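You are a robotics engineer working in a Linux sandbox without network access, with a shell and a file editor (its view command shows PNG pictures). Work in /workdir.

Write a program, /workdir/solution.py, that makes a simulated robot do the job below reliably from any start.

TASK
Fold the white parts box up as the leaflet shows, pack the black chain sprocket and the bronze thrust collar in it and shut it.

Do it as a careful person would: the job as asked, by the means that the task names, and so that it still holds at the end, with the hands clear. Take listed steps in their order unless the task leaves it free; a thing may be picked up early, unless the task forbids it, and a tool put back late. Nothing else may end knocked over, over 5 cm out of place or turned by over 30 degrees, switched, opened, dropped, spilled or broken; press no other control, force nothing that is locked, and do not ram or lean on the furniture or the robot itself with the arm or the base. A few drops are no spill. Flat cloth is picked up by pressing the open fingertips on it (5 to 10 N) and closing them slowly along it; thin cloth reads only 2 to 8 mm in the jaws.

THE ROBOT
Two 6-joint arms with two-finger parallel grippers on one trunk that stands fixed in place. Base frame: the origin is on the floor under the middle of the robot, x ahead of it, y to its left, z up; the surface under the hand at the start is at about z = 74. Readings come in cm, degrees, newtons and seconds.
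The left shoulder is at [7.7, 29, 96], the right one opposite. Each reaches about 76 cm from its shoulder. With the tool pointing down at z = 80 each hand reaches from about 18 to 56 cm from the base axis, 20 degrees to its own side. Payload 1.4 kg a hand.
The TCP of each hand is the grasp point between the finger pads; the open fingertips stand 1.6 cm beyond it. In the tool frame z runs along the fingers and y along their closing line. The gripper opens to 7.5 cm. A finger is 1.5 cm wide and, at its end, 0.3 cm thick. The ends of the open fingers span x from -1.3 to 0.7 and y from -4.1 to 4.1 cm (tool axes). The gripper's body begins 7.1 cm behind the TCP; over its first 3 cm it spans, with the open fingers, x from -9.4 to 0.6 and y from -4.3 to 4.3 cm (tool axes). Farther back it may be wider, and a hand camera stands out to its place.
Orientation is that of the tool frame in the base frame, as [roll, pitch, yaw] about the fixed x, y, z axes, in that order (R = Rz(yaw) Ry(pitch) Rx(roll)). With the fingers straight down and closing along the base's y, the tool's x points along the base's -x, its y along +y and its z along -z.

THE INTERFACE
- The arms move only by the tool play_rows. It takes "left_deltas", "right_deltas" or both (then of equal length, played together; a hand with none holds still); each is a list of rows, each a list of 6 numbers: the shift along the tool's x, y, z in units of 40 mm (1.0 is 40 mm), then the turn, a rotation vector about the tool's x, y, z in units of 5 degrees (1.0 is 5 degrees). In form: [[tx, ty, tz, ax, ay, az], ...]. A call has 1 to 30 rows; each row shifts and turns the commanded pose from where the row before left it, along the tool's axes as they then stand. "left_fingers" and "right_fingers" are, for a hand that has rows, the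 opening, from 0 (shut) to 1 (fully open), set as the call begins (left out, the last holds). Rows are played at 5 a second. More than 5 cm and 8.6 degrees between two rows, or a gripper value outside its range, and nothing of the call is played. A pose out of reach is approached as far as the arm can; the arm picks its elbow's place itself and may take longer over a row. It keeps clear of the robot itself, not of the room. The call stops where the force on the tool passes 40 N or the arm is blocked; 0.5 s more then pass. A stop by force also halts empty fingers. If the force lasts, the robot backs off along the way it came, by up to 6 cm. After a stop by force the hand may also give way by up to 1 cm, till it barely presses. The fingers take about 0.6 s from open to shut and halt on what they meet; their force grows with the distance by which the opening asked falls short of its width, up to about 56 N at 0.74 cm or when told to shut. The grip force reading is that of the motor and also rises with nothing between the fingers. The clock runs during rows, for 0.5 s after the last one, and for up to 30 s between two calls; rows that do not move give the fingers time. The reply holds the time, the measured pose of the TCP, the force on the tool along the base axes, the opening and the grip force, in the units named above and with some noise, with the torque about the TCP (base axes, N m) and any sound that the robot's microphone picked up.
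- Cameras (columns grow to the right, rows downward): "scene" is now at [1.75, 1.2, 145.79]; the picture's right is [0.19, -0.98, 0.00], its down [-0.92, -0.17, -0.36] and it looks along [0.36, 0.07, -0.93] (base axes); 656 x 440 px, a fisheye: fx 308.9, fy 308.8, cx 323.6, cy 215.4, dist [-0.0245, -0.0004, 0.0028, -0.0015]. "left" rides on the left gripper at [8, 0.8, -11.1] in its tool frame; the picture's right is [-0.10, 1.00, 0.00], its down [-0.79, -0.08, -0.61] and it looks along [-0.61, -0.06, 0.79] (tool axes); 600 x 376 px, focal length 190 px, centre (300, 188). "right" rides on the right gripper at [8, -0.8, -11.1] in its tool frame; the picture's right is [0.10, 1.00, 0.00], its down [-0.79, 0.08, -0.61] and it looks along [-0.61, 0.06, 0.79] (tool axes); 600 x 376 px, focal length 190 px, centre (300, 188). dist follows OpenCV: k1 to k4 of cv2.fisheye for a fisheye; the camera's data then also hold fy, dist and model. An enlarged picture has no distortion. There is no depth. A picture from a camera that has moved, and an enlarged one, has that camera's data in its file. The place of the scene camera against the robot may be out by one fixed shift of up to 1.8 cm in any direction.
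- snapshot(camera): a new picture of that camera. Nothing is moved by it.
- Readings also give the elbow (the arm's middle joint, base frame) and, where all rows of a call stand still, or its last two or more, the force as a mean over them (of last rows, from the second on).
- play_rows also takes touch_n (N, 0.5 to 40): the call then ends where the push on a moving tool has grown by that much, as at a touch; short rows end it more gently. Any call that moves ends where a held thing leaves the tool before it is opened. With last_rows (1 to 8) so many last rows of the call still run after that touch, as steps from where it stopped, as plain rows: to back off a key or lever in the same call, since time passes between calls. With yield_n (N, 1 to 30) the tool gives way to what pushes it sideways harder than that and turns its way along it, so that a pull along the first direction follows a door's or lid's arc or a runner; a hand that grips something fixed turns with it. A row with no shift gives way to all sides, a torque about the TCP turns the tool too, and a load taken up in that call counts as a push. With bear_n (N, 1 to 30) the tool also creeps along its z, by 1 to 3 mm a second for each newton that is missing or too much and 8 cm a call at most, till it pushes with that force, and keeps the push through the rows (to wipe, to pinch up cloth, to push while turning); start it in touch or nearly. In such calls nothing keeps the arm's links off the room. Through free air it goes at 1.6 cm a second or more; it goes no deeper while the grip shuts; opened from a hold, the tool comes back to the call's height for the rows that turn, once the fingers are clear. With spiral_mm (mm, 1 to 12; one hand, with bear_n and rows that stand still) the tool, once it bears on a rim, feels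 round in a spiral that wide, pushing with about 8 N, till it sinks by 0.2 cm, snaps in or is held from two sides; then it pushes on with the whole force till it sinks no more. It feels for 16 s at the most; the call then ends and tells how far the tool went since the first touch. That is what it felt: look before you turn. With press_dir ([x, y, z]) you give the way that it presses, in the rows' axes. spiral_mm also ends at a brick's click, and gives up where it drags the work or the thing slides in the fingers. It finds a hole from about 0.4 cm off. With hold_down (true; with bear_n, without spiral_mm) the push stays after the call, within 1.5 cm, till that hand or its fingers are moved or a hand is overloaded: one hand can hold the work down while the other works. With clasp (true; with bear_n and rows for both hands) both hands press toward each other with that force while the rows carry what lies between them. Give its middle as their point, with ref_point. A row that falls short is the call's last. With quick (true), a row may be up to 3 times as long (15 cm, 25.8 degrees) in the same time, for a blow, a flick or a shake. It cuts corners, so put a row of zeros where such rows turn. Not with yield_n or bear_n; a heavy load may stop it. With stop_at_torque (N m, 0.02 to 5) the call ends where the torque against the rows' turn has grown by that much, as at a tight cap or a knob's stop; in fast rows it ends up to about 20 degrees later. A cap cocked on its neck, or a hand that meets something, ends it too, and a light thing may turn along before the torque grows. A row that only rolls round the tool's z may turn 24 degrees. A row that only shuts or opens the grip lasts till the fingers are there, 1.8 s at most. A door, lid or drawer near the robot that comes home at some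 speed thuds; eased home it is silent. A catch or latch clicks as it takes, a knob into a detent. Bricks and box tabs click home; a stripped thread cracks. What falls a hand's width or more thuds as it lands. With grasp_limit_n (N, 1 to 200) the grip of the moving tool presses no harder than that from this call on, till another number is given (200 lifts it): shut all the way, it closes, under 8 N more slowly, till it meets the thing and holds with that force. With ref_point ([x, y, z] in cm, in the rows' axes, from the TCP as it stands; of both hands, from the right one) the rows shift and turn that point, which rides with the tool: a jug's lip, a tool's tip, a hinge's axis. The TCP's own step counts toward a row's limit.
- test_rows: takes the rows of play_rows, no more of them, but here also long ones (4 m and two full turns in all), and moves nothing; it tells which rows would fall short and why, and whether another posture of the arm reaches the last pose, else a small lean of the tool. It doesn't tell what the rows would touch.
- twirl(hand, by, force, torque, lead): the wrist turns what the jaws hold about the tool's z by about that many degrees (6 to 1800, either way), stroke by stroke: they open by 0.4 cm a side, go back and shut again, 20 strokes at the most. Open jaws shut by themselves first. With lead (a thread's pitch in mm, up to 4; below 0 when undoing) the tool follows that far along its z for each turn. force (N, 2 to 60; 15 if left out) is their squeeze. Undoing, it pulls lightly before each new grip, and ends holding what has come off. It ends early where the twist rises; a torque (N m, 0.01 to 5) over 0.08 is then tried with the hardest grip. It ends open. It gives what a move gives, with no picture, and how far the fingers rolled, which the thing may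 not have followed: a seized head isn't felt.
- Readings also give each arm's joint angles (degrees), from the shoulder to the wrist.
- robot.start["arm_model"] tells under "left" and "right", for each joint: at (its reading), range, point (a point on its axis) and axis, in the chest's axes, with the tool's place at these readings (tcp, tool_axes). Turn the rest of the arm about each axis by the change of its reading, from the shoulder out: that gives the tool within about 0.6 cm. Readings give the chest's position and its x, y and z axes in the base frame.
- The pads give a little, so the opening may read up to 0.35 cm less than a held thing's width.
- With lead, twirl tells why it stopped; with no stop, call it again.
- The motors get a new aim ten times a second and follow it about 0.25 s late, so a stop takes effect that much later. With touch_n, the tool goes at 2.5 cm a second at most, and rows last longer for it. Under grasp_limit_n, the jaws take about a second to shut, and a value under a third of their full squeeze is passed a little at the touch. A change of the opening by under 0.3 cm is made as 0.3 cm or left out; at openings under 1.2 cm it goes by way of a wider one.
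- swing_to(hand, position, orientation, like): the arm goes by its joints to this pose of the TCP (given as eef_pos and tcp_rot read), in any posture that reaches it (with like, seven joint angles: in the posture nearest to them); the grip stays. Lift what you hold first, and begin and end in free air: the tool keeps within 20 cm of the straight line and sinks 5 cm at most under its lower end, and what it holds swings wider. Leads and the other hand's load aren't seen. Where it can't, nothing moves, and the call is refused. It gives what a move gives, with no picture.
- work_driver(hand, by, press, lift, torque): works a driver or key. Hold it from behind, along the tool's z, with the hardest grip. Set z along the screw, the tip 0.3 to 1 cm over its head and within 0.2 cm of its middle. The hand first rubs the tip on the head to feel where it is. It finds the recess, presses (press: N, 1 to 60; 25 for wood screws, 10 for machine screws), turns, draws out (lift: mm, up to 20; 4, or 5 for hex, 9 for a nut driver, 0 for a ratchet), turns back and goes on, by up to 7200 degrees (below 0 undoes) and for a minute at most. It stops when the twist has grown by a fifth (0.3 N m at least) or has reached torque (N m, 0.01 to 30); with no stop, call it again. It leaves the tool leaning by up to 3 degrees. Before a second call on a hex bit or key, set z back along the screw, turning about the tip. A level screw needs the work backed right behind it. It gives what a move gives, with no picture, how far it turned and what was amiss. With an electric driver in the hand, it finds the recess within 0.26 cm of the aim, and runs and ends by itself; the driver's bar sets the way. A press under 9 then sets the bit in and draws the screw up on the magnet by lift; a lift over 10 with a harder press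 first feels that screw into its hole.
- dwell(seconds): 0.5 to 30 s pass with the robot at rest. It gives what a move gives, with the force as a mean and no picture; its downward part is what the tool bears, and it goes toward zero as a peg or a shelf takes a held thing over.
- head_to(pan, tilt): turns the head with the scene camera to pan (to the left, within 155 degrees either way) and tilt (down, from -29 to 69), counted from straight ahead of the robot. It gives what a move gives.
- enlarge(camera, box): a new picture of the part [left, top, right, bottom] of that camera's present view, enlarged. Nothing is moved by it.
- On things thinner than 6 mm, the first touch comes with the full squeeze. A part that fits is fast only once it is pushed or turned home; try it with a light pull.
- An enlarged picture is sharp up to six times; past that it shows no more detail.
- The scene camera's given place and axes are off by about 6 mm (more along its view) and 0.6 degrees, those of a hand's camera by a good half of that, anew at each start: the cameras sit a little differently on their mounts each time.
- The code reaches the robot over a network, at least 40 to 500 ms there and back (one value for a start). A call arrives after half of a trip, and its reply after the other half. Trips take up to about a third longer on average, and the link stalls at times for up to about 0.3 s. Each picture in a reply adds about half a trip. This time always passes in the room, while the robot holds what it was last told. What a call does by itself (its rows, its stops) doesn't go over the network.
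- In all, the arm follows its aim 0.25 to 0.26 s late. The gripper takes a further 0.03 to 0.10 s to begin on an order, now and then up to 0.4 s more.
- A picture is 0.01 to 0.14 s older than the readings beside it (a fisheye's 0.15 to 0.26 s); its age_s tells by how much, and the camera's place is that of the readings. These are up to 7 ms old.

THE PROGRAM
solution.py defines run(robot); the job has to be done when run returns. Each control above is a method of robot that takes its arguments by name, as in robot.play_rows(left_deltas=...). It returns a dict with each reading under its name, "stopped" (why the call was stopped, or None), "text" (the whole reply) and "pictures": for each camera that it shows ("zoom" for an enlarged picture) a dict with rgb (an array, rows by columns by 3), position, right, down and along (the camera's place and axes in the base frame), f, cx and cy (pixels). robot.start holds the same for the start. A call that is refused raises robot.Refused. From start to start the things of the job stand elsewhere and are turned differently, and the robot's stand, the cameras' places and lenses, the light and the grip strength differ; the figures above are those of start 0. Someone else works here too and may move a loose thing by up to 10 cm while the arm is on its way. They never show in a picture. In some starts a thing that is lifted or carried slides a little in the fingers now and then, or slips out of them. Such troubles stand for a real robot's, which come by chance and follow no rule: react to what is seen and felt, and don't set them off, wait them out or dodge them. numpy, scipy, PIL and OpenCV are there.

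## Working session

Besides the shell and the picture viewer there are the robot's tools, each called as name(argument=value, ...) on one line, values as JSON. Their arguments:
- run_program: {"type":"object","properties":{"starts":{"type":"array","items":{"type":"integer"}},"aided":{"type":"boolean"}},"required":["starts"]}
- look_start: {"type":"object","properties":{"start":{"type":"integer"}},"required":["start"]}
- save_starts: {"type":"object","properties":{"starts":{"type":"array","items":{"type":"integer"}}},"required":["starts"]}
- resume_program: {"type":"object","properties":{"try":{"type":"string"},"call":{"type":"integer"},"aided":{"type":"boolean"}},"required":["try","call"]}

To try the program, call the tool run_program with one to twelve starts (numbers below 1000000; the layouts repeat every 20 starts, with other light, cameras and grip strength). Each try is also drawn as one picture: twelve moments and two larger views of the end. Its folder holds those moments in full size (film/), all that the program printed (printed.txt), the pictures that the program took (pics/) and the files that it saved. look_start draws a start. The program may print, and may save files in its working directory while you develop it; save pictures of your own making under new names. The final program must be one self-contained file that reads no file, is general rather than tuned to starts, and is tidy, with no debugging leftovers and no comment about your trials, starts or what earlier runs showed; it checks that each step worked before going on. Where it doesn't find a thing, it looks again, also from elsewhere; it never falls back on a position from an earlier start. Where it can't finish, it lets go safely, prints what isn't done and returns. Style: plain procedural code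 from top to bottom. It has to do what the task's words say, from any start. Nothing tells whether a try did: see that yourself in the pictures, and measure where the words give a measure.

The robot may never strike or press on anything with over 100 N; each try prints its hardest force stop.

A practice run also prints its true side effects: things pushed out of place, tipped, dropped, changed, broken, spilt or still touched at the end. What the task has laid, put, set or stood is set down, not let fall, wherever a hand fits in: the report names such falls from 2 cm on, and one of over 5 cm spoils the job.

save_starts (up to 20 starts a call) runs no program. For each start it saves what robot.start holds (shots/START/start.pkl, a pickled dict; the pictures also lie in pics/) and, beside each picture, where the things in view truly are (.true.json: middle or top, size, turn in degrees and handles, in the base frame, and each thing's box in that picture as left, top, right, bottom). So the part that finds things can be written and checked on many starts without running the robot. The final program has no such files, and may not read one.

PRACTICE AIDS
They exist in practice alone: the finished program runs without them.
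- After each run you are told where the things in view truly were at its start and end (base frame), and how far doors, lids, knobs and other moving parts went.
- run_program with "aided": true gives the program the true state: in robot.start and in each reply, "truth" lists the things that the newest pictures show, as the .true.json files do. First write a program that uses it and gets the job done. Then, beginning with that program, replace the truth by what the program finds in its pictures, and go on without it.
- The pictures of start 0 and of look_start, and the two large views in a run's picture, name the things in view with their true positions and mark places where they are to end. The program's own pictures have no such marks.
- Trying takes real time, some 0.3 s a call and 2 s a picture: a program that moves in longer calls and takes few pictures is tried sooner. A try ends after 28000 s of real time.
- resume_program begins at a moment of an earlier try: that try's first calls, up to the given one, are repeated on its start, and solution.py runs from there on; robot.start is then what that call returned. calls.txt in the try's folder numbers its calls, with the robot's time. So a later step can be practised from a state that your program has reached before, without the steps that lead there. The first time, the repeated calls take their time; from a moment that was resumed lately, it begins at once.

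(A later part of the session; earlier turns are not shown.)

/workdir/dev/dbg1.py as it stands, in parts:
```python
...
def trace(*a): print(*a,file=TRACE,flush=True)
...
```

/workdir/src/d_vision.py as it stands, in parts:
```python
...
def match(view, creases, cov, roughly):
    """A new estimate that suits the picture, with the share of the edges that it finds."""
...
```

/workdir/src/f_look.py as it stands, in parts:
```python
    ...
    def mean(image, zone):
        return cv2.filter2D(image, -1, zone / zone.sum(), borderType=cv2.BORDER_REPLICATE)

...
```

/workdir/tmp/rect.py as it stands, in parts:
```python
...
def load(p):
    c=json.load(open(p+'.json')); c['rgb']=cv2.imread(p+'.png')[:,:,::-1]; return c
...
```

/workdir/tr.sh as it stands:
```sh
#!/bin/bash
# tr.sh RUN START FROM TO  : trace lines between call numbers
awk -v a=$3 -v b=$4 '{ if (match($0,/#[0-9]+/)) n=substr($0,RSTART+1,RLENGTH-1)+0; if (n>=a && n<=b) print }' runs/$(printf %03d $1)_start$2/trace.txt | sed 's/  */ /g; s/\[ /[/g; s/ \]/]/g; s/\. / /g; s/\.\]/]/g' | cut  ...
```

```bash
cd /workdir; python3 -c "
from PIL import Image, ImageDraw
import glob
c=Image.new('RGB',(1600,800))
cen={1:(565,265),2:(585,195),3:(520,215),4:(600,320),6:(505,125),7:(410,185),9:(375,205),12:(440,80),16:(615,310),18:(485,210)}
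for k,s in enumerate([1,3,6,7,9,12,16,18]):
    f=sorted(glob.glob(f'shots/{s}/pics/*scene.png'))[0]
    x,y=cen[s]
    im=Image.open(f).crop((x-50,y-50,x+50,y+50)).resize((400,400),Image.BICUBIC); d=ImageDraw.Draw(im); d.text((3,3),f'{s} {x-50},{y-50}',fill='yellow')
    for t in range(0,400,40): d.line([(t,390),(t,400)],fill='red'); d.line([(0,t),(10,t)],fill='red')
    c.paste(im,(400*(k%4),400*(k//4)))
c.save('tmp/b.png')
"; sed -n 1,110p src/d_vision.py
```

```text
# ---------------------------------------------------------------- seeing the box

def make_view(name, picture):
    """A picture, its camera's data and the state of the arms as it was taken."""
    red, green, blue = np.moveaxis(picture["rgb"].astype(np.float32), 2, 0)
    return SimpleNamespace(
        name=name, rgb=picture["rgb"], dist=picture.get("dist"),
        white=cv2.GaussianBlur(np.maximum(np.minimum(green, blue) - 0.5 * red, 0), (0, 0), 0.6),
        f=np.array([picture["f"], picture.get("fy", picture["f"])]),
        centre=np.array([picture["cx"], picture["cy"]]) - 0.5,
        p=np.array(picture["position"], float),
        R=Rotation.from_matrix(np.array([picture[k] for k in ("right", "down", "along")]).T).as_matrix(),
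        arms={arm.hand: (arm.q, arm.sent - arm.q, arm.opening) for arm in S.arms.values()})


def link_angles(arm, q, pull, x):
    """Where the links truly are when the motors read q and are pulled that far further."""
    return q + x[MOUNT[arm.hand]][:6] + sag(arm, q) - BACKLASH * np.clip(pull, -0.03, 0.03)


def turning(axes, pivots):
    """Twists (turn, then shift of the origin) of rotations about these lines."""
    return np.c_[axes, np.cross(pivots, axes)]


def shifting(axes):
    return np.c_[0 * axes, axes]


def camera_pose(view, x):
    """The camera's true place and axes, and how each entry of the estimate would move it."""
    twists, mount = np.zeros((len(x), 6)), x[MOUNT[view.name]][-6:]
    if view.name == "scene":
        eye, axes, frame = view.p + mount[:3], matrix(mount[3:]) @ view.R, np.eye(3)
        twists[PLAY] = np.r_[shifting(frame) * 5, turning(frame, eye) * 0.05]
    else:
        arm, (q, pull, _) = S.arms[view.name], view.arms[view.name]
        _, _, p, R = forward(arm, q)
        points, joint_axes, tcp, frame = forward(arm, link_angles(arm, q, pull, x) + x[PLAY])
        eye = tcp + frame @ ((view.p - p) @ R + mount[:3])
        axes = frame @ matrix(mount[3:]) @ R.T @ view.R
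        twists[PLAY] = twists[MOUNT[view.name]][:6] = turning(joint_axes, points)
    twists[MOUNT[view.name]][-6:] = np.r_[shifting(frame.T), turning(frame.T, eye)]
    return eye, axes, twists


def project(view, eye, axes, points):
    x, y, z = np.moveaxis((points - eye) @ axes, -1, 0)
    if view.dist is None:
        scale = 1 / np.maximum(z, 0.1)
    else:
        r = np.maximum(np.hypot(x, y), 1e-9)
        t = np.arctan2(r, z)
        scale = t * np.polyval([*view.dist[::-1], 1], t * t) / r
    return np.stack([x * scale, y * scale], -1) * view.f + view.centre


def sample(image, pixels):
    return map_coordinates(image, [pixels[..., 1], pixels[..., 0]], order=1, mode="nearest")


def in_plain_view(view, x, eye, points, pixels):
    """Which points lie in the picture and are hidden by neither arm."""
    height, width = view.white.shape
    free = np.all((pixels > 4) & (pixels < [width - 5, height - 5]), -1) & ~behind_fingers(view, pixels)
    rays = (points - eye) / norm(points - eye)[..., None]
    for hand, (q, pull, opening) in view.arms.items():
        if hand != view.name:
            centres, radii = balls(S.arms[hand], link_angles(S.arms[hand], q, pull, x), opening)
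            along = np.clip(rays @ (centres - eye).T, 0, norm(points - eye)[..., None])
            free &= np.all(norm(centres - eye) ** 2 - along ** 2 > (radii + 0.8) ** 2, -1)
    return free


def behind_fingers(view, pixels):
    """Which pixels of a hand's camera its own gripper may fill."""
    rows, across = pixels[..., 1], abs(pixels[..., 0] - 300)
    if view.name == "scene":
        return np.zeros(rows.shape, bool)
    half_width = np.interp(rows, [150, 200, 240, 275, 376], [12, 38, 70, 125, 135])
    opening = view.arms[view.name][2]
    between = (rows < 238) & (across < 6.3 * opening - 8)
    return (rows > 150) & (across < half_width + 9 * opening) & ~between


def panels_on_rays(frames, eye, points, margin):
    """Whether another panel lies before, or behind, each rim point as seen from the eye."""
    before, behind = np.zeros((2, len(points)), bool)
    for k, (R, t) in enumerate(zip(*frames[:2])):
        start, rays = (eye - t) @ R, (points - eye) @ R
        reach = -start[2] / np.where(abs(rays[:, 2]) < 1e-6, 1e-6, rays[:, 2])
        outline = np.array(PANELS[NAMES[k]][3])
        sides = np.roll(outline, -1, axis=0) - outline
        outward = sides[:, ::-1] * [1, -1] / norm(sides)[:, None]
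        beyond = (start + rays * reach[:, None])[:, :2] @ outward.T - (outline * outward).sum(1)
        hit = (beyond.max(1) < margin) & (EDGE_PANEL != k) & (reach > 0)
        before |= hit & (reach < 1)
        behind |= hit & (reach >= 1)
    return before, behind


def edges_in_view(view, x, doubtful=()):
    """The rims that should show as steps from white to dark, but for those that doubtful creases move."""
    frames, (eye, axes, twists) = panel_frames(x), camera_pose(view, x)
    R = frames[0][EDGE_PANEL]
    points = np.einsum("nij,nj->ni", R, EDGE) + frames[1][EDGE_PANEL]
    outward, to_eye = np.einsum("nij,nj->ni", R, EDGE_OUT), (eye - points) / norm(eye - points)[:, None]
    face = R[:, :, 2] * np.sign(np.where(EDGE_FOLDED, (to_eye * R[:, :, 2]).sum(1), EDGE[:, 2]))[:, None]
```

View /workdir/tmp/b.png

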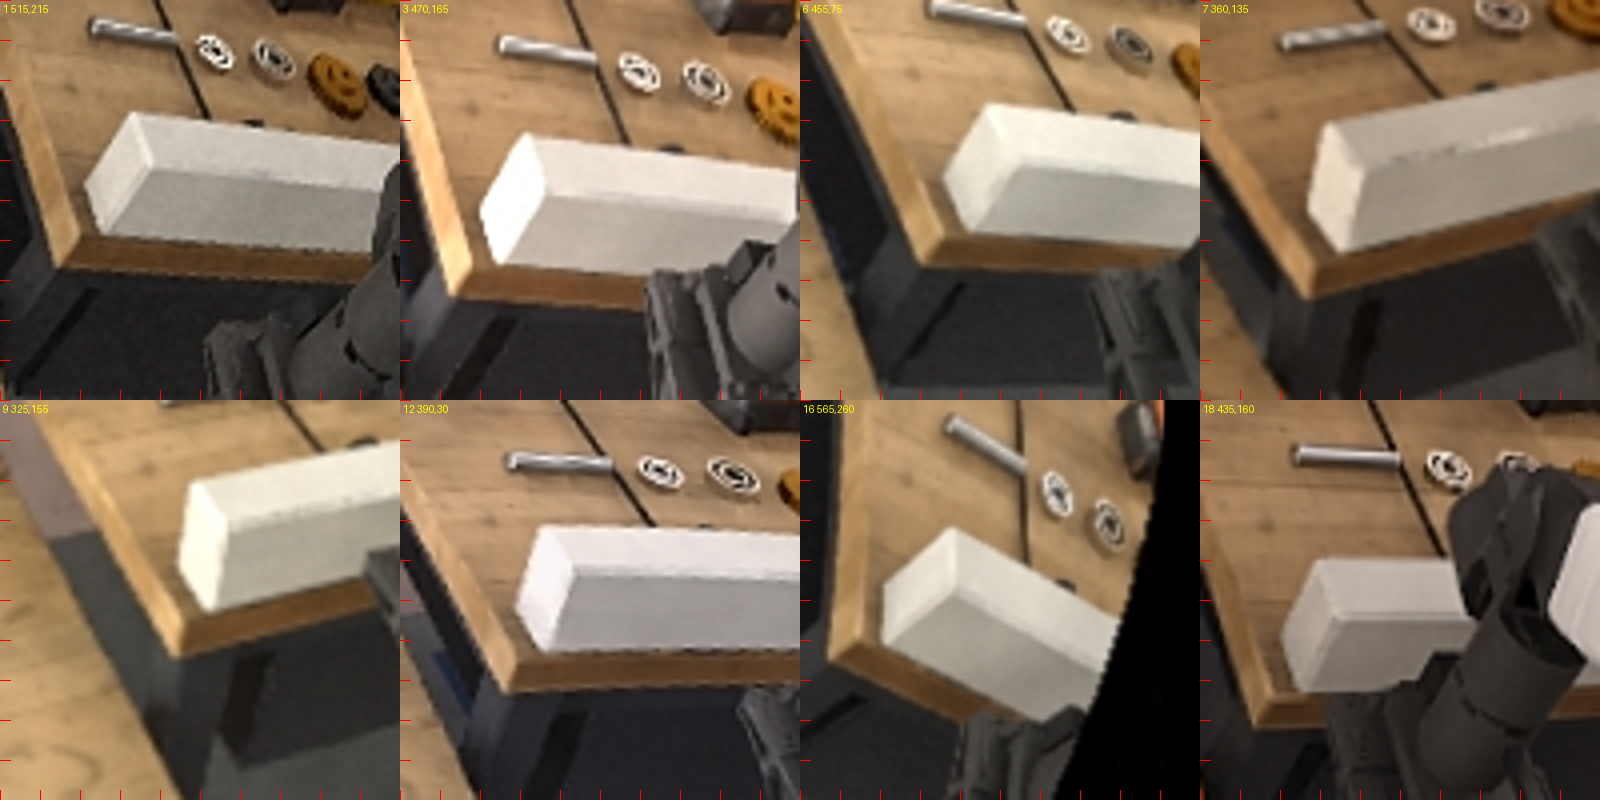

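```bash
cd /workdir; sed -n 110,290p src/d_vision.py; cat dry.py; cat tmp/all.sh; cat b.sh
```

```text
    face = R[:, :, 2] * np.sign(np.where(EDGE_FOLDED, (to_eye * R[:, :, 2]).sum(1), EDGE[:, 2]))[:, None]
    face_on, cut_on = (to_eye * face).sum(1), (to_eye * outward).sum(1)
    darkward = outward * face_on[:, None] - face * cut_on[:, None]
    rounded = points + 1.1 * HALF_CARD * darkward * (EDGE_FOLDED / norm(darkward))[:, None]
    pixels = project(view, eye, axes, points)
    slopes = np.stack([project(view, eye, axes, points + 0.01 * e) - pixels for e in np.eye(3)], -1) * 100
    along = np.einsum("nij,nj->ni", slopes, np.cross(face, outward))
    across = along[:, ::-1] * [1, -1] / (norm(along)[:, None] + 1e-9)
    across *= np.sign(np.einsum("ni,nij,nj->n", across, slopes, darkward))[:, None]
    gradient = np.einsum("ni,nij->nj", across, slopes)
    cut_width = -2 * HALF_CARD * (gradient * face).sum(1)
    beside = 2.5 * gradient / (norm(gradient)[:, None] ** 2 + 1e-9)
    hidden = panels_on_rays(frames, eye, rounded, 0.15)[0]
    covered, backed = panels_on_rays(frames, eye, rounded + beside, 0.15)
    white = (face_on > 0.15) | panels_on_rays(frames, eye, points - beside, -0.15)[1]
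    on_table = eye[0] + to_eye[:, 0] * (eye[2] - TABLE) / -np.maximum(to_eye[:, 2], 0.01) > S.table_edge + 2
    clear = ~hidden & ~covered & ~MOVES[:, [NAMES.index(name) for name in doubtful]].any(1)[EDGE_PANEL]
    lit = ~EDGE_FOLDED | (face[:, 2] > 0.5) | (points[:, 2] > TABLE + 5.4)
    outline = clear & (face_on > 0.15) & ~backed & on_table & lit
    seen = (outline | clear & white & (cut_width > 1.5) & ~EDGE_FOLDED) & ((points - eye) @ axes[:, 2] > 2)
    seen &= in_plain_view(view, x, eye, points, pixels)
    box = np.zeros_like(twists)
    box[:2], box[2:17] = shifting(np.eye(3)[:2]), turning(*frames[2:])
    wrench = np.c_[np.cross(points, gradient), gradient]
    jacobian = wrench @ (box - twists).T
    jacobian[:, CREASES] *= MOVES[EDGE_PANEL, 1:]
    return SimpleNamespace(seen=seen, outline=outline, points=points, outward=outward, pixels=pixels,
                           across=across, jacobian=jacobian)


def find_steps(view, pixels, across, reach):
    """The offset and height of the best step from white to dark within reach of each pixel."""
    half = max(2, int(reach / 2))
    offsets = np.arange(-2 * reach - half, 2 * reach + half + 1) * 0.5
    line, along = pixels[:, None] + across[:, None] * offsets[:, None], across[:, None, ::-1] * [1, -1]
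    profiles = np.mean([sample(view.white, line + k * along) for k in (-2, 0, 2)], 0)
    kernel = np.r_[np.ones(half), 0, -np.ones(half)] / half
    steps = np.lib.stride_tricks.sliding_window_view(profiles, len(kernel), axis=1) @ kernel
    offsets = offsets[half:-half]
    best = np.clip((steps * (1 - 0.3 * (offsets / reach) ** 2)).argmax(1), 1, len(offsets) - 2)
    low, peak, high = (steps[np.arange(len(best)), best + k] for k in (-1, 0, 1))
    return offsets[best] + np.clip(0.25 * (low - high) / np.minimum(low - 2 * peak + high, -1e-6), -0.5, 0.5), peak


def fit(view, x, prior, covariance, reaches, doubtful=()):
    """Moves the estimate x until the edges lie on the picture's. Also tells which of them do."""
    trust = np.linalg.inv(covariance)
    for reach in reaches:
        edges = edges_in_view(view, x, doubtful)
        offset, height = find_steps(view, edges.pixels, edges.across, reach)
        found = edges.seen & (height > max(8, 0.3 * np.percentile(np.r_[0, height[edges.seen]], 80)))
        J, change = edges.jacobian, np.zeros(len(x))
        for scale in np.maximum(0.5, reach * 0.5 * 0.7 ** np.arange(5)):
            weight = 0.15 * found / (1 + ((offset - J @ change) / scale) ** 2) ** 2 / scale ** 2
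            information = (J.T * weight) @ J + trust
            change = np.linalg.solve(information, (J.T * weight) @ offset + trust @ (prior - x))
        x = x + change
    return x, np.linalg.inv(information), edges.seen, found & (abs(offset - J @ change) < 1)


def start_estimate(x, y, yaw):
    hand = np.r_[np.radians([2, 2, 2, 2.5, 2.5, 2.5]), 0.35, 0.3, 0.4, np.radians([0.4] * 3)]
    S.x = np.r_[x, y, yaw, np.zeros(50)]
    S.cov = np.diag(np.r_[2, 2, 0.05, [0.002] * 14, hand, hand, [1.2] * 3, [0.012] * 3, [1] * 6] ** 2)


def loosen(slots, spread):
    """Makes the estimate that much less sure of these entries."""
    S.cov[slots, slots] += np.diag(np.broadcast_to(np.square(spread), np.shape(S.x[slots])))


def fingertip_pixel(view, expected):
    """The apex of the dark finger that points up the picture near this pixel, or None."""
    corner = np.round(expected).astype(int) - 16
    patch = view.rgb[corner[1]:corner[1] + 36, corner[0]:corner[0] + 33, 0].astype(np.float32)
    patch = cv2.GaussianBlur(cv2.resize(patch, None, fx=4, fy=4, interpolation=cv2.INTER_CUBIC), (0, 0), 2)
    finger, ground = np.percentile(patch[-8:], 10), np.median(patch)
    labels = cv2.connectedComponents((patch < (finger + ground) / 2).astype(np.uint8))[1]
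    rows, columns = np.nonzero(labels == labels[-1, patch[-1].argmin()])
    if ground < 1.6 * finger or rows.min() < 4 or np.sum(rows == rows.min() + 12) > 28:
        return None
    return corner + (np.array([columns[rows < rows.min() + 5].mean(), rows.min() - 0.5]) - 1.5) / 4


def fit_fingertips(view):
    """Places a hand's camera against its own fingertips."""
    arm, slots = S.arms[view.name], np.r_[MOUNT[view.name]][6:]
    _, _, p, R = forward(arm, link_angles(arm, *view.arms[arm.hand][:2], S.x) + S.x[PLAY])
    for side in (-1, 1):
        tip = p + R @ (APEX * [1, side, 1] + [0, side * arm.opening / 2, 0])
        expected, *moved = [project(view, *camera_pose(view, x)[:2], tip)
                            for x in [S.x, *(S.x + 1e-4 * np.eye(len(S.x))[slots])]]
        found = fingertip_pixel(view, expected)
        if found is not None:
            J = np.zeros((2, len(S.x)))
            J[:, slots] = (moved - expected).T / 1e-4
            gain = S.cov @ J.T @ np.linalg.inv(J @ S.cov @ J.T + 0.4 ** 2 * np.eye(2))
            S.x, S.cov = S.x + gain @ (found - expected), S.cov - gain @ J @ S.cov


APEX = np.array([0.6, 0.15, 1.6])


def search_pose(view, x, shift, turn, step, doubtful=()):
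    """Tries the box in all places this near to x; gives the one where its outline shows best."""
    edges, (eye, axes, _) = edges_in_view(view, x, doubtful), camera_pose(view, x)
    chosen = np.nonzero(edges.outline & ((EDGE_PANEL > 0) | (step < 0.6)))[0][::2]
    rim = edges.points[chosen] - [*x[:2], 0]
    outward = edges.outward[chosen] * np.where(EDGE_PANEL[chosen] > 0, 0.8 * step, 0.24)[:, None]
    rows, columns = np.indices(view.white.shape)
    light = np.pad(np.log(view.white + 5), 1, constant_values=np.nan)
    light[1:-1, 1:-1][behind_fingers(view, np.stack([columns, rows], -1))] = np.nan
    steps = np.arange(-(shift // step), shift // step + 1) * step
    places = np.stack(np.meshgrid(steps, steps, [0]), -1).reshape(-1, 1, 3)
    best, pose = -np.inf, x[POSE]
    for yaw in np.arange(-(turn // (3 * step)), turn // (3 * step) + 1) * 3 * step:
        sides = []
        for side in (-1.3, 1):
            points = (rim + side * outward) @ spin(2, np.radians(yaw)).T + places + [*x[:2], 0]
            pixels = np.clip(project(view, eye, axes, points) + 1.5, 0, np.array(light.shape[::-1]) - 1).astype(int)
            sides.append(light[pixels[..., 1], pixels[..., 0]])
        score = np.nansum(np.clip(sides[0] - sides[1], -0.2, 0.4) - 0.1, 1) - 0.05 * norm(places[:, 0])
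        if score.max() - 0.01 * abs(yaw) > best:
            best, pose = score.max() - 0.01 * abs(yaw), x[POSE] + places[score.argmax(), 0] + [0, 0, np.radians(yaw)]
    return np.r_[pose, x[3:]]


def search_angle(view, x, name, low, high):
    """Tries a crease at all angles in this range; gives the one where the edges show best."""
    trials, heights = np.tile(x, (int((high - low) / 3) + 1, 1)), []
    trials[:, SLOT[name]] = np.radians(np.linspace(low, high, len(trials)))
    for trial in trials:
        edges = edges_in_view(view, trial)
        offset, height = find_steps(view, edges.pixels[edges.seen], edges.across[edges.seen], 3)
        heights.append(height * np.exp(-(offset / 2.5) ** 2))
    full = 0.7 * np.percentile(np.concatenate(heights + [[15]]), 90)
    scores = [np.sum(np.clip(height / full, 0, 1) - 0.4) for height in heights]
    return trials[np.argmax(scores - 1.5 * abs(trials - x).sum(1))]


def forget(slots, spread):
    S.cov[slots] = S.cov[:, slots] = 0
    loosen(slots, spread)


def match(view, creases, cov, roughly):
    """A new estimate that suits the picture, with the share of the edges that it finds."""
    x, prior, cov = S.x.copy(), S.x.copy(), cov.copy()
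    if roughly:
        x = fit(view, search_pose(view, x, 6, 9, 0.75), prior, cov, (16, 12))[0]
    elif cov[0, 0] > 0.5:
        x = search_pose(view, x, min(5, 2 * cov[0, 0] ** 0.5), 100 * cov[2, 2] ** 0.5, 0.5, creases)
    x = fit(view, x, prior, cov, (9, 5, 3), creases)[0]
    for name, (low, high) in creases.items():
        x, slot = search_angle(view, x, name, low, high), SLOT[name]
        prior[slot] = x[slot]
        cov[slot] = cov[:, slot] = 0
        cov[slot, slot] = 0.01
    x, cov, seen, good = fit(view, x, prior, cov, (4, 3, 2))
    return SimpleNamespace(x=x, cov=cov, good=good, share=good.sum() / max(seen.sum(), 50))


def see(view, creases, roughly=False):
    """Updates the estimate from a picture; creases gives ranges for those whose angles are in doubt."""
    S.x[PLAY] = 0
    forget(PLAY, np.radians([0.1, 0.1, 0.1, 0.25, 0.25, 0.25]))
    loosen(CREASES, 0.02 * (S.x[CREASES] > 0.1))
    best = match(view, creases, S.cov, roughly)
    if best.share < 0.8:
        loosen(POSE, [1.5, 1.5, 0.07])
        best = max(best, match(view, creases, S.cov, roughly), key=lambda found: found.share)
    if best.share < (0.55 if angle("front") > 45 else 0.68):
        return False
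    S.x, S.cov, S.good, S.share = best.x, best.cov, best.good, best.share
    return True
# offline dry run: usage dry.py START [steps-expression]; ideal robot, no vision
import sys,json,pickle,glob,time,traceback
src=''.join(open(f).read() for f in sorted(glob.glob('src/[a-y]_*.py'))); exec(compile(src,'SRC','exec'))
np.set_printoptions(precision=1,suppress=True,linewidth=200)
n=int(sys.argv[1]); st=pickle.load(open(f'shots/{n}/start.pkl','rb')); T={}
for c in ['scene','left','right']:
    for t in json.load(open(f'shots/{n}/pics/000_{c}.true.json'))['things']: T[t['name']]=t
LAY=[(39,14.9,6),(43.1,10.2,0),(40.1,18.2,12),(38.8,12.5,9),(31.2,20.8,-15),(38.7,28.8,0),(39.1,4.6,0),(43.4,20.4,14),(30,4,19),(32.4,17.6,30),(40.4,20.8,7),(28.4,18.3,-17),(40.9,16.2,-27),(39.6,19.6,-4),(32.9,12.2,-37),(31.9,14.1,25),(41.6,17.3,23),(30.7,15.1,-17),(28.8,29.9,-160),(33.8,5.4,-4)]
S.arms={h:make_arm(st,h) for h in HANDS}; read(dict(st,stopped=None)); x,y,a=LAY[n]; start_estimate(x,y,np.radians(a)); S.safe_height=8; S.next_steps=[]
try: R=json.load(open('tmp/room.json'))[str(n)]
except Exception: R=dict(edge=min(25,x-8),foot=[{0:65,8:48,6:51}.get(n,57),25],yaw=-90,parts=[T[k]['centre'][:2] for k in ('black chain sprocket','bronze thrust collar') if k in T])
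S.table_edge=R['edge']; S.table_end=R['end']; S.leaflet=SimpleNamespace(foot=np.array([*R['foot'],TABLE]),axes=spin(2,np.radians(R['yaw']+90))@spin(1,np.radians(15))@spin(2,-np.pi/2),half_width=22)
S.parts=[SimpleNamespace(name='part%d'%i,place=np.array(p),packed=False) for i,p in enumerate(R['parts'])]
CLOCK=[0,0]; LAST=[None]
def panel_gap(c,r):
    turns,shifts=panel_frames(S.x)[:2]; out={}
    for k,nm in enumerate(NAMES):
        if abs(turns[k][2,2])>.99 and shifts[k][2]<TABLE+.5 and turns[k][2,2]>0: continue
        p=(c-shifts[k])@turns[k]; o=np.array(PANELS[nm][3]); s=np.roll(o,-1,0)-o; w=s[:,::-1]*[1,-1]/norm(s)[:,None]
        b=np.maximum((p[...,:2]@w.T-(o*w).sum(1)).max(-1),0); out[nm]=(np.hypot(b,p[...,2])-r-.15).min()
    return out
def play(arm,aims,opening=None,force=None,at=TIP,**o):
    if opening is not None: arm.opening=max(opening,.2)
    S.heard='click'
    if opening==0 and o.get('grasp_limit_n')==12: arm.opening=6.7
    Q=np.array(aims); Qt=Q+sag(arm,Q); c,r=balls(arm,Qt,arm.opening); c2,r2=balls(other(arm),other(arm).aim,other(arm).opening)
    w=[(norm(c[:,:,None]-c2)-r[:,None]-r2).min(),(room_gap(c)-r).min(),slack(arm,Q).min(),(c[:,2:,2]-r[2:]).min()-TABLE]
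    f=sys._getframe(1)
    while f.f_code.co_name in('move','glide','<listcomp>','pin','touch_down','travel','rise','park'): f=f.f_back
    mine=f.f_locals.get('way',f.f_locals.get('work')); nm=getattr(mine,'name',None)
    skip=[k for k in NAMES if nm in lineage(k) or k in lineage(nm)[:3]*(nm in('inner','lid','flap','back'))] if nm and mine.arm is arm else []
    hit={k:round(float(g),1) for k,g in panel_gap(c,r).items() if g<0 and k not in skip and f.f_code.co_name not in('drag','carry')}
    hit={k:g for k,g in hit.items() if not (f.f_code.co_name=='roll_front' and k[0]=='ear' and k[2]<0)}
    if w[0]<4.5 or w[1]<.7 or w[2]<1 or w[3]<0 or hit: print('  TIGHT',f.f_code.co_name,f.f_lineno-f.f_code.co_firstlineno,arm.hand[0],'arms/room/joint/table',np.round(w,1),hit)
    arm.aim=arm.sent=arm.q=Q[-1]; CLOCK[0]+=0.2*len(Q)+0.8*(1+(len(Q)-1)//30); CLOCK[1]+=1; return True
def look(arm): CLOCK[0]+=.6; S.doubt={}
S.doubt={}; S.way=None
def picture(c): return None
def find_discs(v,xs,ys): return [np.array([xs.mean(),ys.mean()])]
def see(*a,**k): return True
def fit_fingertips(v): pass
def convey(arm,poses,**o): arm.opening=2.8; move(arm,poses,**o)
def wrap(name):
    f=globals()[name]
    def g(*a,**k):
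        t=time.time(); r=f(*a,**k)
        if name in('drag','carry'): print(' ',name,a[0].arm.hand[0],'to',S.x[:2],np.degrees(S.x[2]).round())
        elif name=='station': LAST[0]=r; CLOCK[0]+=time.time()-t
        else: print(f'{CLOCK[0]:.0f}s {CLOCK[1]}',name,getattr(a[0][0],'name','') if a else '',LAST[0] and LAST[0].arm.hand[0],f'cpu {time.time()-t:.1f}')
        return r
    globals()[name]=g
for k in 'drag carry station fold_flap fold_ear roll_front pack shut_lid'.split():
    if k in globals(): wrap(k)
_prise=prise
def prise(work):
    _prise(work)
    if work.name=='inner': S.x[SLOT['inner']]=np.radians(18)
def why(ways,box):
    box=np.array([[box[0],box[1],np.radians(box[2])]]); turn,shift=spin(2,box[0,2]),np.r_[box[0,:2],TABLE]
    for way in sorted(ways,key=lambda w:-margins(w,box)[0])[:4]:
        out=[]; B=[]
        for arm,poses,op in way.poses:
            p,R=map(np.array,zip(*poses)); q=aims_for(arm,p@turn.T+shift,turn@R); sl=slack(arm,q); k=sl.argmin(); room=np.degrees(np.minimum(q[k]-arm.limits[:,0],arm.limits[:,1]-q[k]))
            c,r=balls(arm,q,op); B.append(c); out.append(f'{arm.hand[0]} slack {sl.min():.0f}@{k} J{room.argmin()+1 if room.min()<=sl.min()+.01 else "str"} room {(room_gap(c)-r).min():.1f}')
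        if len(B)==2: g=(norm(B[0][:,:,None]-B[1][:,None])-r[:,None]-r).min((1,2)); out.append(f'gap {g}')
        print('   ',*out)
def survey(ways):
    boxes=np.stack(np.meshgrid(np.arange(26,47,1.5),np.arange(-12,36,3.),np.radians(np.arange(-48,49,8))),-1).reshape(-1,3); P,S.parts=S.parts,[]; boxes=boxes[blank_margins(boxes)>.7]; S.parts=P
    m=np.max([margins(w,boxes) for w in ways],0); o=m.argmax(); print('  n>1',(m>1).sum(),'of',len(m),'best',boxes[o,:2],np.degrees(boxes[o,2]).round(),m[o].round(1)); return boxes,m
def zoom(*a): pass
checkpoint=zoom
for arm in S.arms.values(): arm.aim=arm.sent=arm.q=parked(arm,0); arm.adrift=False; arm.force=np.zeros(3)
for arm in S.arms.values(): calibrate(arm)
put_aside(); print('parts',[np.round(p).tolist() for p in R['parts']],[p.place.round().tolist() for p in S.parts],round(CLOCK[0]))
exec(sys.argv[2] if len(sys.argv)>2 else open('tmp/steps.py').read())
#!/bin/bash
cd /workdir; seq ${1:-0} ${2:-19} | xargs -P2 -I{} sh -c 'python3 dry.py {} > tmp/dry_{}.txt 2>&1'
for n in $(seq ${1:-0} ${2:-19}); do echo "$n: drags $(grep -c ' drag ' tmp/dry_$n.txt) carries $(grep -c ' carry ' tmp/dry_$n.txt) | $(tail -1 tmp/dry_$n.txt)"; grep TIGHT tmp/dry_$n.txt | grep -v "hold_blank 3\|roll_front" | sort | uniq | head -4; done
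#!/bin/bash
# dev build: all parts + debugging aids + stdin
cd /workdir; cat src/[a-y]_*.py dev/dbg0.py dev/dbg1.py - > solution.py
```

```bash
cd /workdir; cat > tmp/tri.py <<'E'
import pickle,json,numpy as np,cv2
R=json.load(open('tmp/room.json'))
org={1:(515,215),3:(470,165),6:(455,75),7:(360,135),9:(325,155),12:(390,30),16:(565,260),18:(435,160)}
top={1:(155,165),3:(545-400,195),6:(1020-800,160),7:(1365-1200,163),9:(228,520-400),12:(578-400,570-400),16:(955-800,590-400),18:(1335-1200,617-400)}
cor={1:(80,235),3:(470-400,265),6:(935-800,235),7:(1312-1200,265),9:(183,625-400),12:(515-400,660-400),16:(862-800,640-400),18:(1262-1200,695-400)}
for name,pts in (('duct top',top),('bench corner',cor)):
  for z in (80,85,90,95,100,105):
    out=[]
    for s in org:
        p=pickle.load(open(f'shots/{s}/start.pkl','rb'))['pictures']['scene']
        px=np.array(org[s])+np.array(pts[s])/4
        K=np.array([[p['f'],0,p['cx']],[0,p['fy'],p['cy']],[0,0,1]])
        u=cv2.fisheye.undistortPoints(px.reshape(1,1,2).astype(float),K,np.array(p['dist'],float))[0,0]
        d=u[0]*np.array(p['right'])+u[1]*np.array(p['down'])+np.array(p['along'])
        q=np.array(p['position'])+d*(z-p['position'][2])/d[2]
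        out.append(q[:2]-[R[str(s)]['edge'],R[str(s)]['end']])
    out=np.array(out); print(name,z,out.mean(0).round(1),out.std(0).round(2))
print({k:(round(v['edge']),round(v['end'])) for k,v in R.items()})
E
python3 tmp/tri.py
```

```text
duct top 80 [ 49.4 -15.9] [3.72 2.83]
duct top 85 [ 44.5 -11.7] [3.31 2.16]
duct top 90 [39.7 -7.5] [2.92 1.53]
duct top 95 [34.8 -3.3] [2.54 1.06]
duct top 100 [29.9  0.9] [2.2  0.98]
duct top 105 [25.1  5.1] [1.9  1.37]
bench corner 80 [40.2 -5.2] [2.79 1.45]
bench corner 85 [36.  -1.8] [2.48 0.94]
bench corner 90 [31.8  1.6] [2.19 0.68]
bench corner 95 [27.6  5. ] [1.92 0.92]
bench corner 100 [23.5  8.4] [1.69 1.42]
bench corner 105 [19.3 11.8] [1.53 1.99]
{'0': (24, -40), '1': (24, -50), '2': (24, -40), '3': (21, -39), '4': (20, -30), '5': (18, -34), '6': (18, -50), '7': (20, -40), '8': (20, -34), '9': (20, -34), '10': (24, -40), '11': (20, -39), '12': (25, -39), '13': (19, -40), '14': (18, -38), '15': (19, -39), '16': (20, -44), '17': (19, -39), '18': (20, -35), '19': (20, -44)}
```

```bash
cd /workdir; ./tr.sh 42 18 488 494 300; ls runs/042_start18/pics | tail -12; python3 - <<'E'
import json,glob
f=sorted(glob.glob('/workdir/runs/042_start18/pics/*.json'))[-6:]
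print(f)
E
```

```text
#488 lift_lid:10 r [1.2 27.3 2.7] d [-0.1 -0.1 0.2] F [-0 -2 5] op 0.23 g 28 front=90 top=80 inner=99 flap=96 s-=89 w-=90 e-+=84 s+=90 w+=92 e+-=90 B[39.1, 5.3, 74.1],-155,0
#489 lift_lid:11 r [1.2 18 17.3] d [-0 -0.6 -1.1] F [4 3 -2] op 0.24 g 29 front=90 top=80 inner=99 lid=52 flap=74 s-=89 w-=90 e-+=84 s+=89 w+=92 e+-=91 e++=71 B[39.1, 5.2, 74.2],-155,0
#490 lift_lid:12 r [1.2 18 17.3] d [-0.1 -0.6 -1] F [4 2 -2] op 0.23 g 27 front=90 top=80 inner=99 lid=52 flap=74 s-=89 w-=90 e-+=84 s+=89 w+=92 e+-=91 e++=72 B[39.1, 5.1, 74.2],-155,1
#492 lift_lid:14 r [1.2 24.5 10.5] d [-0 -0.2 -0] F [6 -0 -1] op 0.23 g 28 front=90 top=80 inner=99 back=3 lid=28 flap=88 s-=89 w-=90 e-+=84 s+=89 w+=92 e+-=91 B[39.2, 5.1, 74.1],-155,0
#493 lift_lid:15 r [1.2 24.5 10.5] d [-0.3 -0.3 0.1] F [6 0 0] op 4.03 g 0 front=90 top=80 inner=99 lid=22 flap=88 s-=89 w-=90 e-+=84 s+=89 w+=92 e+-=91 B[39.2, 5.1, 74.1],-155,0
#494 lift_lid:16 r [1.2 20 16] d [0 0.2 0.2] F [7 -1 -2] op 4.03 g 0 front=90 top=80 inner=99 lid=22 flap=88 s-=89 w-=90 e-+=84 s+=89 w+=92 e+-=91 e++=72 B[39.2, 5.1, 74.1],-155,0
536_right.json
536_right.png
541_right.json
541_right.png
542_scene.json
542_scene.png
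543_zoom.json
543_zoom.png
548_zoom.json
548_zoom.png
552_right.json
552_right.png
['/workdir/runs/042_start18/pics/536_right.json', '/workdir/runs/042_start18/pics/541_right.json', '/workdir/runs/042_start18/pics/542_scene.json', '/workdir/runs/042_start18/pics/543_zoom.json', '/workdir/runs/042_start18/pics/548_zoom.json', '/workdir/runs/042_start18/pics/552_right.json']
```

```bash
cd /workdir; python3 -c "
from PIL import Image
a=Image.open('runs/042_start18/pics/543_zoom.png'); b=Image.open('runs/042_start18/pics/548_zoom.png'); print(a.size)
w,h=a.size
box=(int(w*.6),int(h*.45),w,int(h*.85))
c=Image.new('RGB',(1200,600)); c.paste(a.crop(box).resize((600,600),Image.BICUBIC),(0,0)); c.paste(b.crop(box).resize((600,600),Image.BICUBIC),(600,0)); c.save('tmp/b.png')
"; grep -n "back" runs/041_start18/trace.txt | tail -8 | cut -c1-260
```

```text
(656, 656)
430:#652 shut_lid:15 l [ -0. -12.   8.] d [ 0.5 -0.8 -0.3] F [3. 4. 0.] op 0.00 g 42  front=90 top=80 inner=99 back=4 lid=91 flap=95 w-=91 e-+=84 s+=89 w+=93 e+-=90 e++=84 B[31.6, 32.6, 74.1],179,0
431:#653 shut_lid:16 r [-0.   0.2  6. ] d [ 0.1  4.3 -5.5] F [-3. -0.  8.] op 0.00 g 36  front=90 top=80 inner=99 back=2 lid=92 s-=91 w-=90 e-+=84 s+=89 w+=92 e+-=90 e++=84 B[31.6, 33.0, 74.1],179,0
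432:== 1358 #654 CHECKPOINT pressed front=90 top=80 inner=99 back=2 lid=92 s-=91 w-=90 e-+=84 s+=89 w+=92 e+-=90 e++=84 B[31.6, 33.0, 74.1],179,0
433:#655 shut_lid:19 r [-0.   0.4  7.5] d [-0.2  2.  -2.2] F [ 1.  1. -3.] op 0.00 g 35  front=90 top=80 inner=99 back=8 lid=83 flap=95 w-=90 e-+=84 s+=89 w+=92 e+-=90 e++=84 B[31.6, 34.9, 74.1],-180,0
434:#656 shut_lid:20 r [-0.   2.1 10.7] d [ 0.4  0.6 -1.1] F [-5. -9. -1.] op 0.00 g 36  front=90 top=80 inner=99 back=6 lid=82 flap=95 s-=91 w-=90 s+=89 w+=92 e+-=90 e++=84 B[31.6, 35.1, 74.1],180,0
435:== 1362 #657 shut_lid  front=90 top=80 inner=99 back=6 lid=82 flap=95 s-=91 w-=90 s+=89 w+=92 e+-=90 e++=84 B[31.6, 35.1, 74.1],180,0
436:== 1362 #657 CHECKPOINT 14 front=90 top=80 inner=99 back=6 lid=82 flap=95 s-=91 w-=90 s+=89 w+=92 e+-=90 e++=84 B[31.6, 35.1, 74.1],180,0
437:== 1362 #657 end front=90 top=80 inner=99 back=6 lid=82 flap=95 s-=91 w-=90 s+=89 w+=92 e+-=90 e++=84 B[31.6, 35.1, 74.1],180,0
```

View /workdir/tmp/b.png

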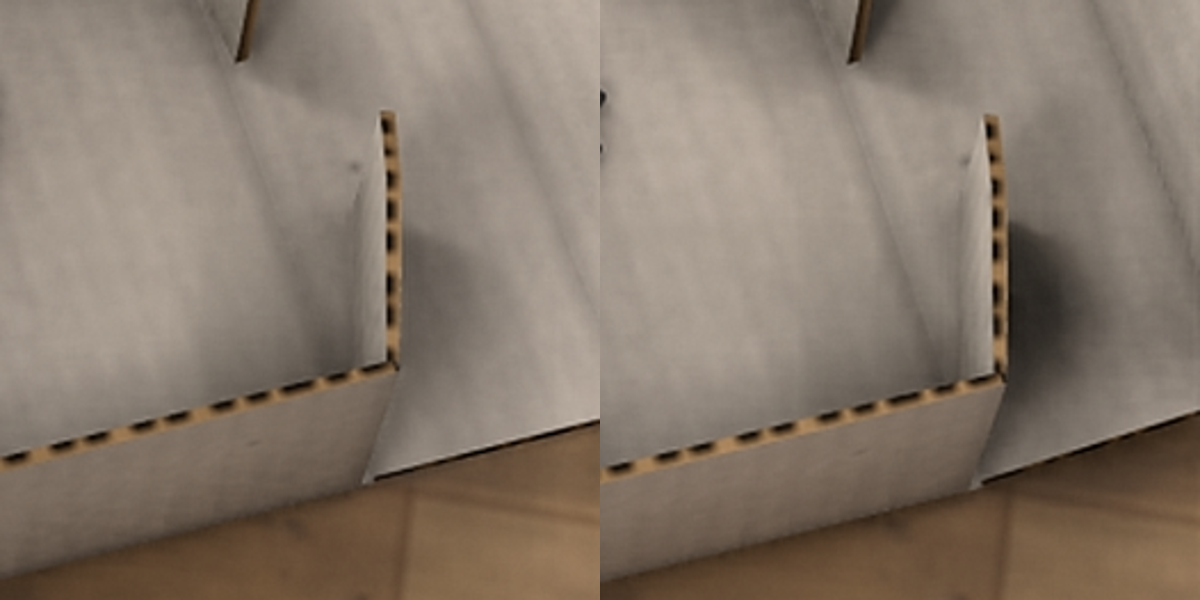

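```bash
cd /workdir; ./tr.sh 41 18 625 660 260
```

```text
#625 lift_lid:15 l [2 25.1 9.4] d [-0 -0.3 -0.2] F [4 -5 -0] op 4.03 g 0 top=80 inner=99 flap=92 s-=91 w-=90 e-+=83 s+=89 w+=92 e+-=90 e++=72 B[31.2, 23.9, 74.1],180,0
#626 lift_lid:16 l [2 23.2 13.4] d [0 -0.1 -0.1] F [-0 0 -2] op 4.03 g 0 top=80 inner=99 flap=92 s-=91 w-=90 e-+=83 s+=89 w+=92 e+-=90 e++=72 B[31.2, 23.9, 74.1],180,0
#627 let_go:6 l [2 23.2 13.4] d [0.1 -0.1 -0.1] F [2 0 -3] op 7.50 g 0 top=80 inner=99 flap=92 s-=91 w-=90 e-+=83 s+=89 w+=92 e+-=90 e++=72 B[31.2, 23.9, 74.1],180,0
#628 let_go:7 l [2 22.1 15.7] d [0 0 -0] F [1 0 -2] op 7.50 g 0 top=80 inner=99 flap=92 s-=91 w-=90 e-+=83 s+=89 w+=92 e+-=90 e++=72 B[31.2, 23.9, 74.1],180,0
#629 rise:5 l [2 22.1 17] d [0 -0 -0.2] F [0 1 -3] op 7.50 g 0 top=80 inner=99 flap=92 s-=91 w-=90 e-+=83 s+=89 w+=92 e+-=90 e++=72 B[31.2, 23.9, 74.1],180,0
== 1312 #631 let_go front=90 top=80 inner=99 flap=92 s-=91 e-+=83 s+=89 w+=92 e+-=90 e++=72 B[31.2, 23.9, 74.1],180,0
== 1312 #631 CHECKPOINT 13 front=90 top=80 inner=99 flap=92 s-=91 e-+=83 s+=89 w+=92 e+-=90 e++=72 B[31.2, 23.9, 74.1],180,0
#632 travel:9 r [-0 22 17] d [0.2 -0 0] F [3 6 -1] op 7.50 g 0 front=90 top=80 inner=99 flap=92 w-=90 e-+=83 s+=89 w+=92 e+-=90 e++=72 B[31.2, 23.9, 74.1],180,0
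 look 56 #633 r ok=False 0/0.00 dpose [-0.1 -0.8] -0.1 {'back': 6.0} 0.2s front=90 top=80 inner=99 flap=92 w-=90 e-+=83 s+=89 w+=92 e+-=90 e++=72 B[31.2, 23.9, 74.1],180,0
 look 57 #633 r ok=False 0/0.00 dpose [-0.1 -0.8] -0.1 {'back': 6.0} 0.2s front=90 top=80 inner=99 flap=92 w-=90 e-+=83 s+=89 w+=92 e+-=90 e++=72 B[31.2, 23.9, 74.1],180,0
VISION RESET
#634 travel:6 l [4 -16 23.7] d [0.3 0 0.1] F [-0 1 -1] op 7.50 g 0 front=90 top=80 inner=99 flap=92 w-=90 e-+=83 s+=89 w+=92 e+-=90 e++=72 B[31.2, 23.9, 74.1],180,0
#635 travel:9 l [-0 -12 8] d [0.2 0.1 -0.2] F [-0 1 2] op 0.00 g 42 front=90 top=80 inner=99 flap=92 s-=91 w-=90 e-+=83 s+=89 w+=92 e+-=90 e++=72 B[31.2, 23.9, 74.1],180,0
#636 shut_lid:5 l [-0 -8.2 3.5] d [0 0.1 -0.2] F [-3 -3 -2] op 0.00 g 42 front=90 top=80 inner=99 flap=92 s-=91 w-=90 e-+=83 s+=89 w+=92 e+-=90 e++=72 B[31.2, 23.8, 74.1],180,0
#637 shut_lid:7 r [-0 26 0.7] d [-0.1 1.5 -0.3] F [2 10 7] op 0.00 g 36 front=90 top=80 inner=99 flap=95 s-=91 w-=90 e-+=83 s+=89 w+=92 e+-=90 e++=72 B[31.3, 24.1, 74.1],179,0
#638 shut_lid:9 r [-0 23.8 8] d [-0.2 1.9 -1.1] F [0 8 -2] op 0.00 g 36 front=90 top=80 inner=99 lid=17 flap=95 s-=91 w-=90 e-+=83 s+=89 w+=92 e+-=91 e++=72 B[31.4, 24.6, 74.1],179,0
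#639 shut_lid:9 r [-0 20 12.3] d [-0.1 0.3 0.2] F [1 3 -1] op 0.00 g 36 front=90 top=80 inner=99 lid=56 flap=95 s-=91 w-=90 e-+=83 s+=89 w+=92 e+-=91 B[31.4, 24.7, 74.1],179,0
#640 shut_lid:9 r [-0 13.9 13.8] d [-0.2 0 1] F [4 4 3] op 0.00 g 36 front=90 top=80 inner=99 lid=85 flap=95 s-=91 w-=90 e-+=83 s+=89 w+=92 e+-=91 e++=72 B[31.4, 24.7, 74.1],179,0
#641 shut_lid:9 r [-0 11.3 10.8] d [0.1 0.6 -0.3] F [3 5 2] op 0.00 g 36 front=90 top=80 inner=99 back=8 lid=87 flap=95 w-=90 e-+=83 s+=89 w+=92 e+-=90 e++=72 B[31.4, 24.6, 74.1],179,0
#642 shut_lid:9 r [-0 9.2 9.8] d [-0.5 1.6 -0.9] F [4 11 3] op 0.00 g 36 front=90 top=80 inner=99 back=13 lid=91 flap=95 w-=90 e-+=90 s+=89 w+=92 e+-=91 e++=93 B[31.5, 24.7, 74.1],179,0
#643 shut_lid:9 r [-0 5.4 9.5] d [-0.9 4 -1.6] F [4 16 6] op 0.00 g 35 front=90 top=80 inner=99 back=14 lid=91 flap=95 s-=91 w-=90 e-+=96 w+=92 e+-=91 e++=95 B[31.6, 26.2, 74.1],179,0
#644 shut_lid:9 r [-0 4.4 8.8] d [-1 4.7 -1.5] F [4 18 7] op 0.00 g 35 front=90 top=80 inner=99 back=14 lid=90 flap=95 s-=91 w-=90 e-+=98 w+=92 e+-=91 e++=96 B[31.7, 26.6, 74.1],179,0
#645 shut_lid:9 r [-0 2.5 8.8] d [-0.9 5.9 -1.5] F [4 21 7] op 0.00 g 36 front=90 top=80 inner=99 back=15 lid=90 flap=95 s-=91 w-=90 e-+=101 w+=92 e+-=91 e++=98 B[31.8, 27.2, 74.1],179,0
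#646 shut_lid:9 r [-0 0.7 8.5] d [-0.9 7.6 -1.3] F [5 23 7] op 0.00 g 35 front=90 top=80 inner=99 back=15 lid=90 flap=95 s-=91 w-=91 e-+=105 w+=92 e+-=91 e++=100 B[31.8, 27.2, 74.1],179,0
#647 shut_lid:10 r [-0 0.5 8] d [-0.6 8.7 -4.5] F [-1 13 7] op 0.00 g 35 front=90 top=80 inner=99 lid=103 flap=95 s-=91 w-=97 e-+=114 w+=96 e+-=91 e++=113 B[31.8, 27.3, 74.1],178,0
#649 shut_lid:12 l [-0 -10.5 6.7] d [-0.7 -2.9 -1.2] F [-0 -4 -4] op 0.00 g 42 front=90 top=80 inner=99 back=4 lid=101 flap=95 s-=91 w-=98 e-+=115 w+=97 e+-=91 e++=114 B[31.6, 29.5, 74.7],179,4
#650 shut_lid:13 l [-0 -5.8 6.7] d [-2.9 -6.4 -1.8] F [-1 -16 0] op 0.00 g 42 front=90 top=80 inner=99 lid=108 flap=95 w-=105 e-+=126 s+=89 w+=102 e+-=91 e++=128 B[32.8, 28.1, 74.4],170,2
#652 shut_lid:15 l [-0 -12 8] d [0.5 -0.8 -0.3] F [3 4 0] op 0.00 g 42 front=90 top=80 inner=99 back=4 lid=91 flap=95 w-=91 e-+=84 s+=89 w+=93 e+-=90 e++=84 B[31.6, 32.6, 74.1],179,0
#653 shut_lid:16 r [-0 0.2 6] d [0.1 4.3 -5.5] F [-3 -0 8] op 0.00 g 36 front=90 top=80 inner=99 back=2 lid=92 s-=91 w-=90 e-+=84 s+=89 w+=92 e+-=90 e++=84 B[31.6, 33.0, 74.1],179,0
== 1358 #654 CHECKPOINT pressed front=90 top=80 inner=99 back=2 lid=92 s-=91 w-=90 e-+=84 s+=89 w+=92 e+-=90 e++=84 B[31.6, 33.0, 74.1],179,0
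#655 shut_lid:19 r [-0 0.4 7.5] d [-0.2 2 -2.2] F [1 1 -3] op 0.00 g 35 front=90 top=80 inner=99 back=8 lid=83 flap=95 w-=90 e-+=84 s+=89 w+=92 e+-=90 e++=84 B[31.6, 34.9, 74.1],-180,0
#656 shut_lid:20 r [-0 2.1 10.7] d [0.4 0.6 -1.1] F [-5 -9 -1] op 0.00 g 36 front=90 top=80 inner=99 back=6 lid=82 flap=95 s-=91 w-=90 s+=89 w+=92 e+-=90 e++=84 B[31.6, 35.1, 74.1],180,0
== 1362 #657 shut_lid front=90 top=80 inner=99 back=6 lid=82 flap=95 s-=91 w-=90 s+=89 w+=92 e+-=90 e++=84 B[31.6, 35.1, 74.1],180,0
== 1362 #657 CHECKPOINT 14 front=90 top=80 inner=99 back=6 lid=82 flap=95 s-=91 w-=90 s+=89 w+=92 e+-=90 e++=84 B[31.6, 35.1, 74.1],180,0
== 1362 #657 end front=90 top=80 inner=99 back=6 lid=82 flap=95 s-=91 w-=90 s+=89 w+=92 e+-=90 e++=84 B[31.6, 35.1, 74.1],180,0
```

```bash
cd /workdir; for r in 039_start18 039_start0 039_start4 039_start8 041_start18; do echo $r; grep -o "^[#=][^ ]* [^ ]* [^ ]* \|e[-+]+=[0-9]*" runs/$r/trace.txt | tr '\n' ' ' | sed 's/ \([#=]\)/\n\1/g' | awk '{s=""; for(i=4;i<=NF;i++) s=s" "$i; if (NF>=5 && s!=p) {print; p=s}}' | tail -22; done 2>&1 | cut -c1-80 | paste - - | column -t -s$'\t' | head -70
```

```text
bash: column: command not found
```

```bash
cd /workdir; cat > tmp/ears.py <<'E'
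import re,sys
for r in sys.argv[1:]:
    last={}; out=[]
    for l in open(f'runs/{r}/trace.txt'):
        m=re.match(r'#(\d+) (\S+)',l)
        if not m: continue
        for k,v in re.findall(r'(e[-+]\+)=(-?\d+)',l):
            if abs(int(v)-last.get(k,0))>=3: out.append(f'#{m[1]} {m[2]} {k}={v}'); last[k]=int(v)
    print(r,' | '.join(out[:34]))
E
python3 tmp/ears.py 039_start18 039_start0 039_start4 039_start8 041_start18
```

```text
039_start18 #220 fold_ear:13 e++=32 | #222 fold_ear:14 e++=143 | #223 fold_ear:15 e++=85 | #237 fold_ear:13 e-+=32 | #239 fold_ear:14 e-+=144 | #240 fold_ear:15 e-+=85 | #253 touch_down:2 e-+=80 | #254 touch_down:3 e-+=63 | #266 release_blank:2 e-+=68 | #266 release_blank:2 e++=81
039_start0 #237 fold_ear:13 e-+=32 | #239 fold_ear:14 e-+=144 | #240 fold_ear:15 e-+=85 | #254 fold_ear:13 e++=31 | #256 fold_ear:14 e++=137 | #257 fold_ear:15 e++=85 | #258 fold_ear:16 e++=80 | #270 touch_down:2 e++=73 | #271 touch_down:3 e++=70 | #277 let_go:6 e-+=77 | #278 let_go:7 e-+=74 | #278 let_go:7 e++=64 | #289 touch_down:3 e++=50 | #295 let_go:6 e++=54 | #296 let_go:7 e++=64 | #307 touch_down:3 e++=55 | #314 let_go:7 e-+=70 | #314 let_go:7 e++=64 | #510 lift_lid:12 e++=67 | #624 shut_lid:9 e-+=77 | #625 shut_lid:9 e-+=81 | #625 shut_lid:9 e++=80 | #627 shut_lid:9 e++=83 | #628 shut_lid:9 e-+=85 | #628 shut_lid:9 e++=86 | #636 shut_lid:16 e++=83
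039_start4 #124 press_over:10 e++=-3 | #241 fold_ear:13 e-+=31 | #243 fold_ear:14 e-+=143 | #244 fold_ear:15 e-+=86 | #258 fold_ear:13 e++=32 | #260 fold_ear:14 e++=141 | #261 fold_ear:15 e++=86 | #262 fold_ear:16 e++=83 | #272 carry:3 e-+=83 | #605 lift_lid:15 e++=80
039_start8 #225 fold_ear:13 e-+=32 | #227 fold_ear:14 e-+=143 | #228 fold_ear:15 e-+=86 | #242 fold_ear:13 e++=32 | #244 fold_ear:14 e++=144 | #245 fold_ear:15 e++=85 | #275 touch_down:3 e++=81 | #292 roll_front:18 e-+=83
041_start18 #248 park:3 e-+=84 | #248 park:3 e++=84 | #288 roll_front:39 e++=70 | #642 shut_lid:9 e-+=90 | #642 shut_lid:9 e++=93 | #643 shut_lid:9 e-+=96 | #644 shut_lid:9 e++=96 | #645 shut_lid:9 e-+=101 | #646 shut_lid:9 e-+=105 | #646 shut_lid:9 e++=100 | #647 shut_lid:10 e-+=114 | #647 shut_lid:10 e++=113 | #650 shut_lid:13 e-+=126 | #650 shut_lid:13 e++=128 | #652 shut_lid:15 e-+=84 | #652 shut_lid:15 e++=84
```

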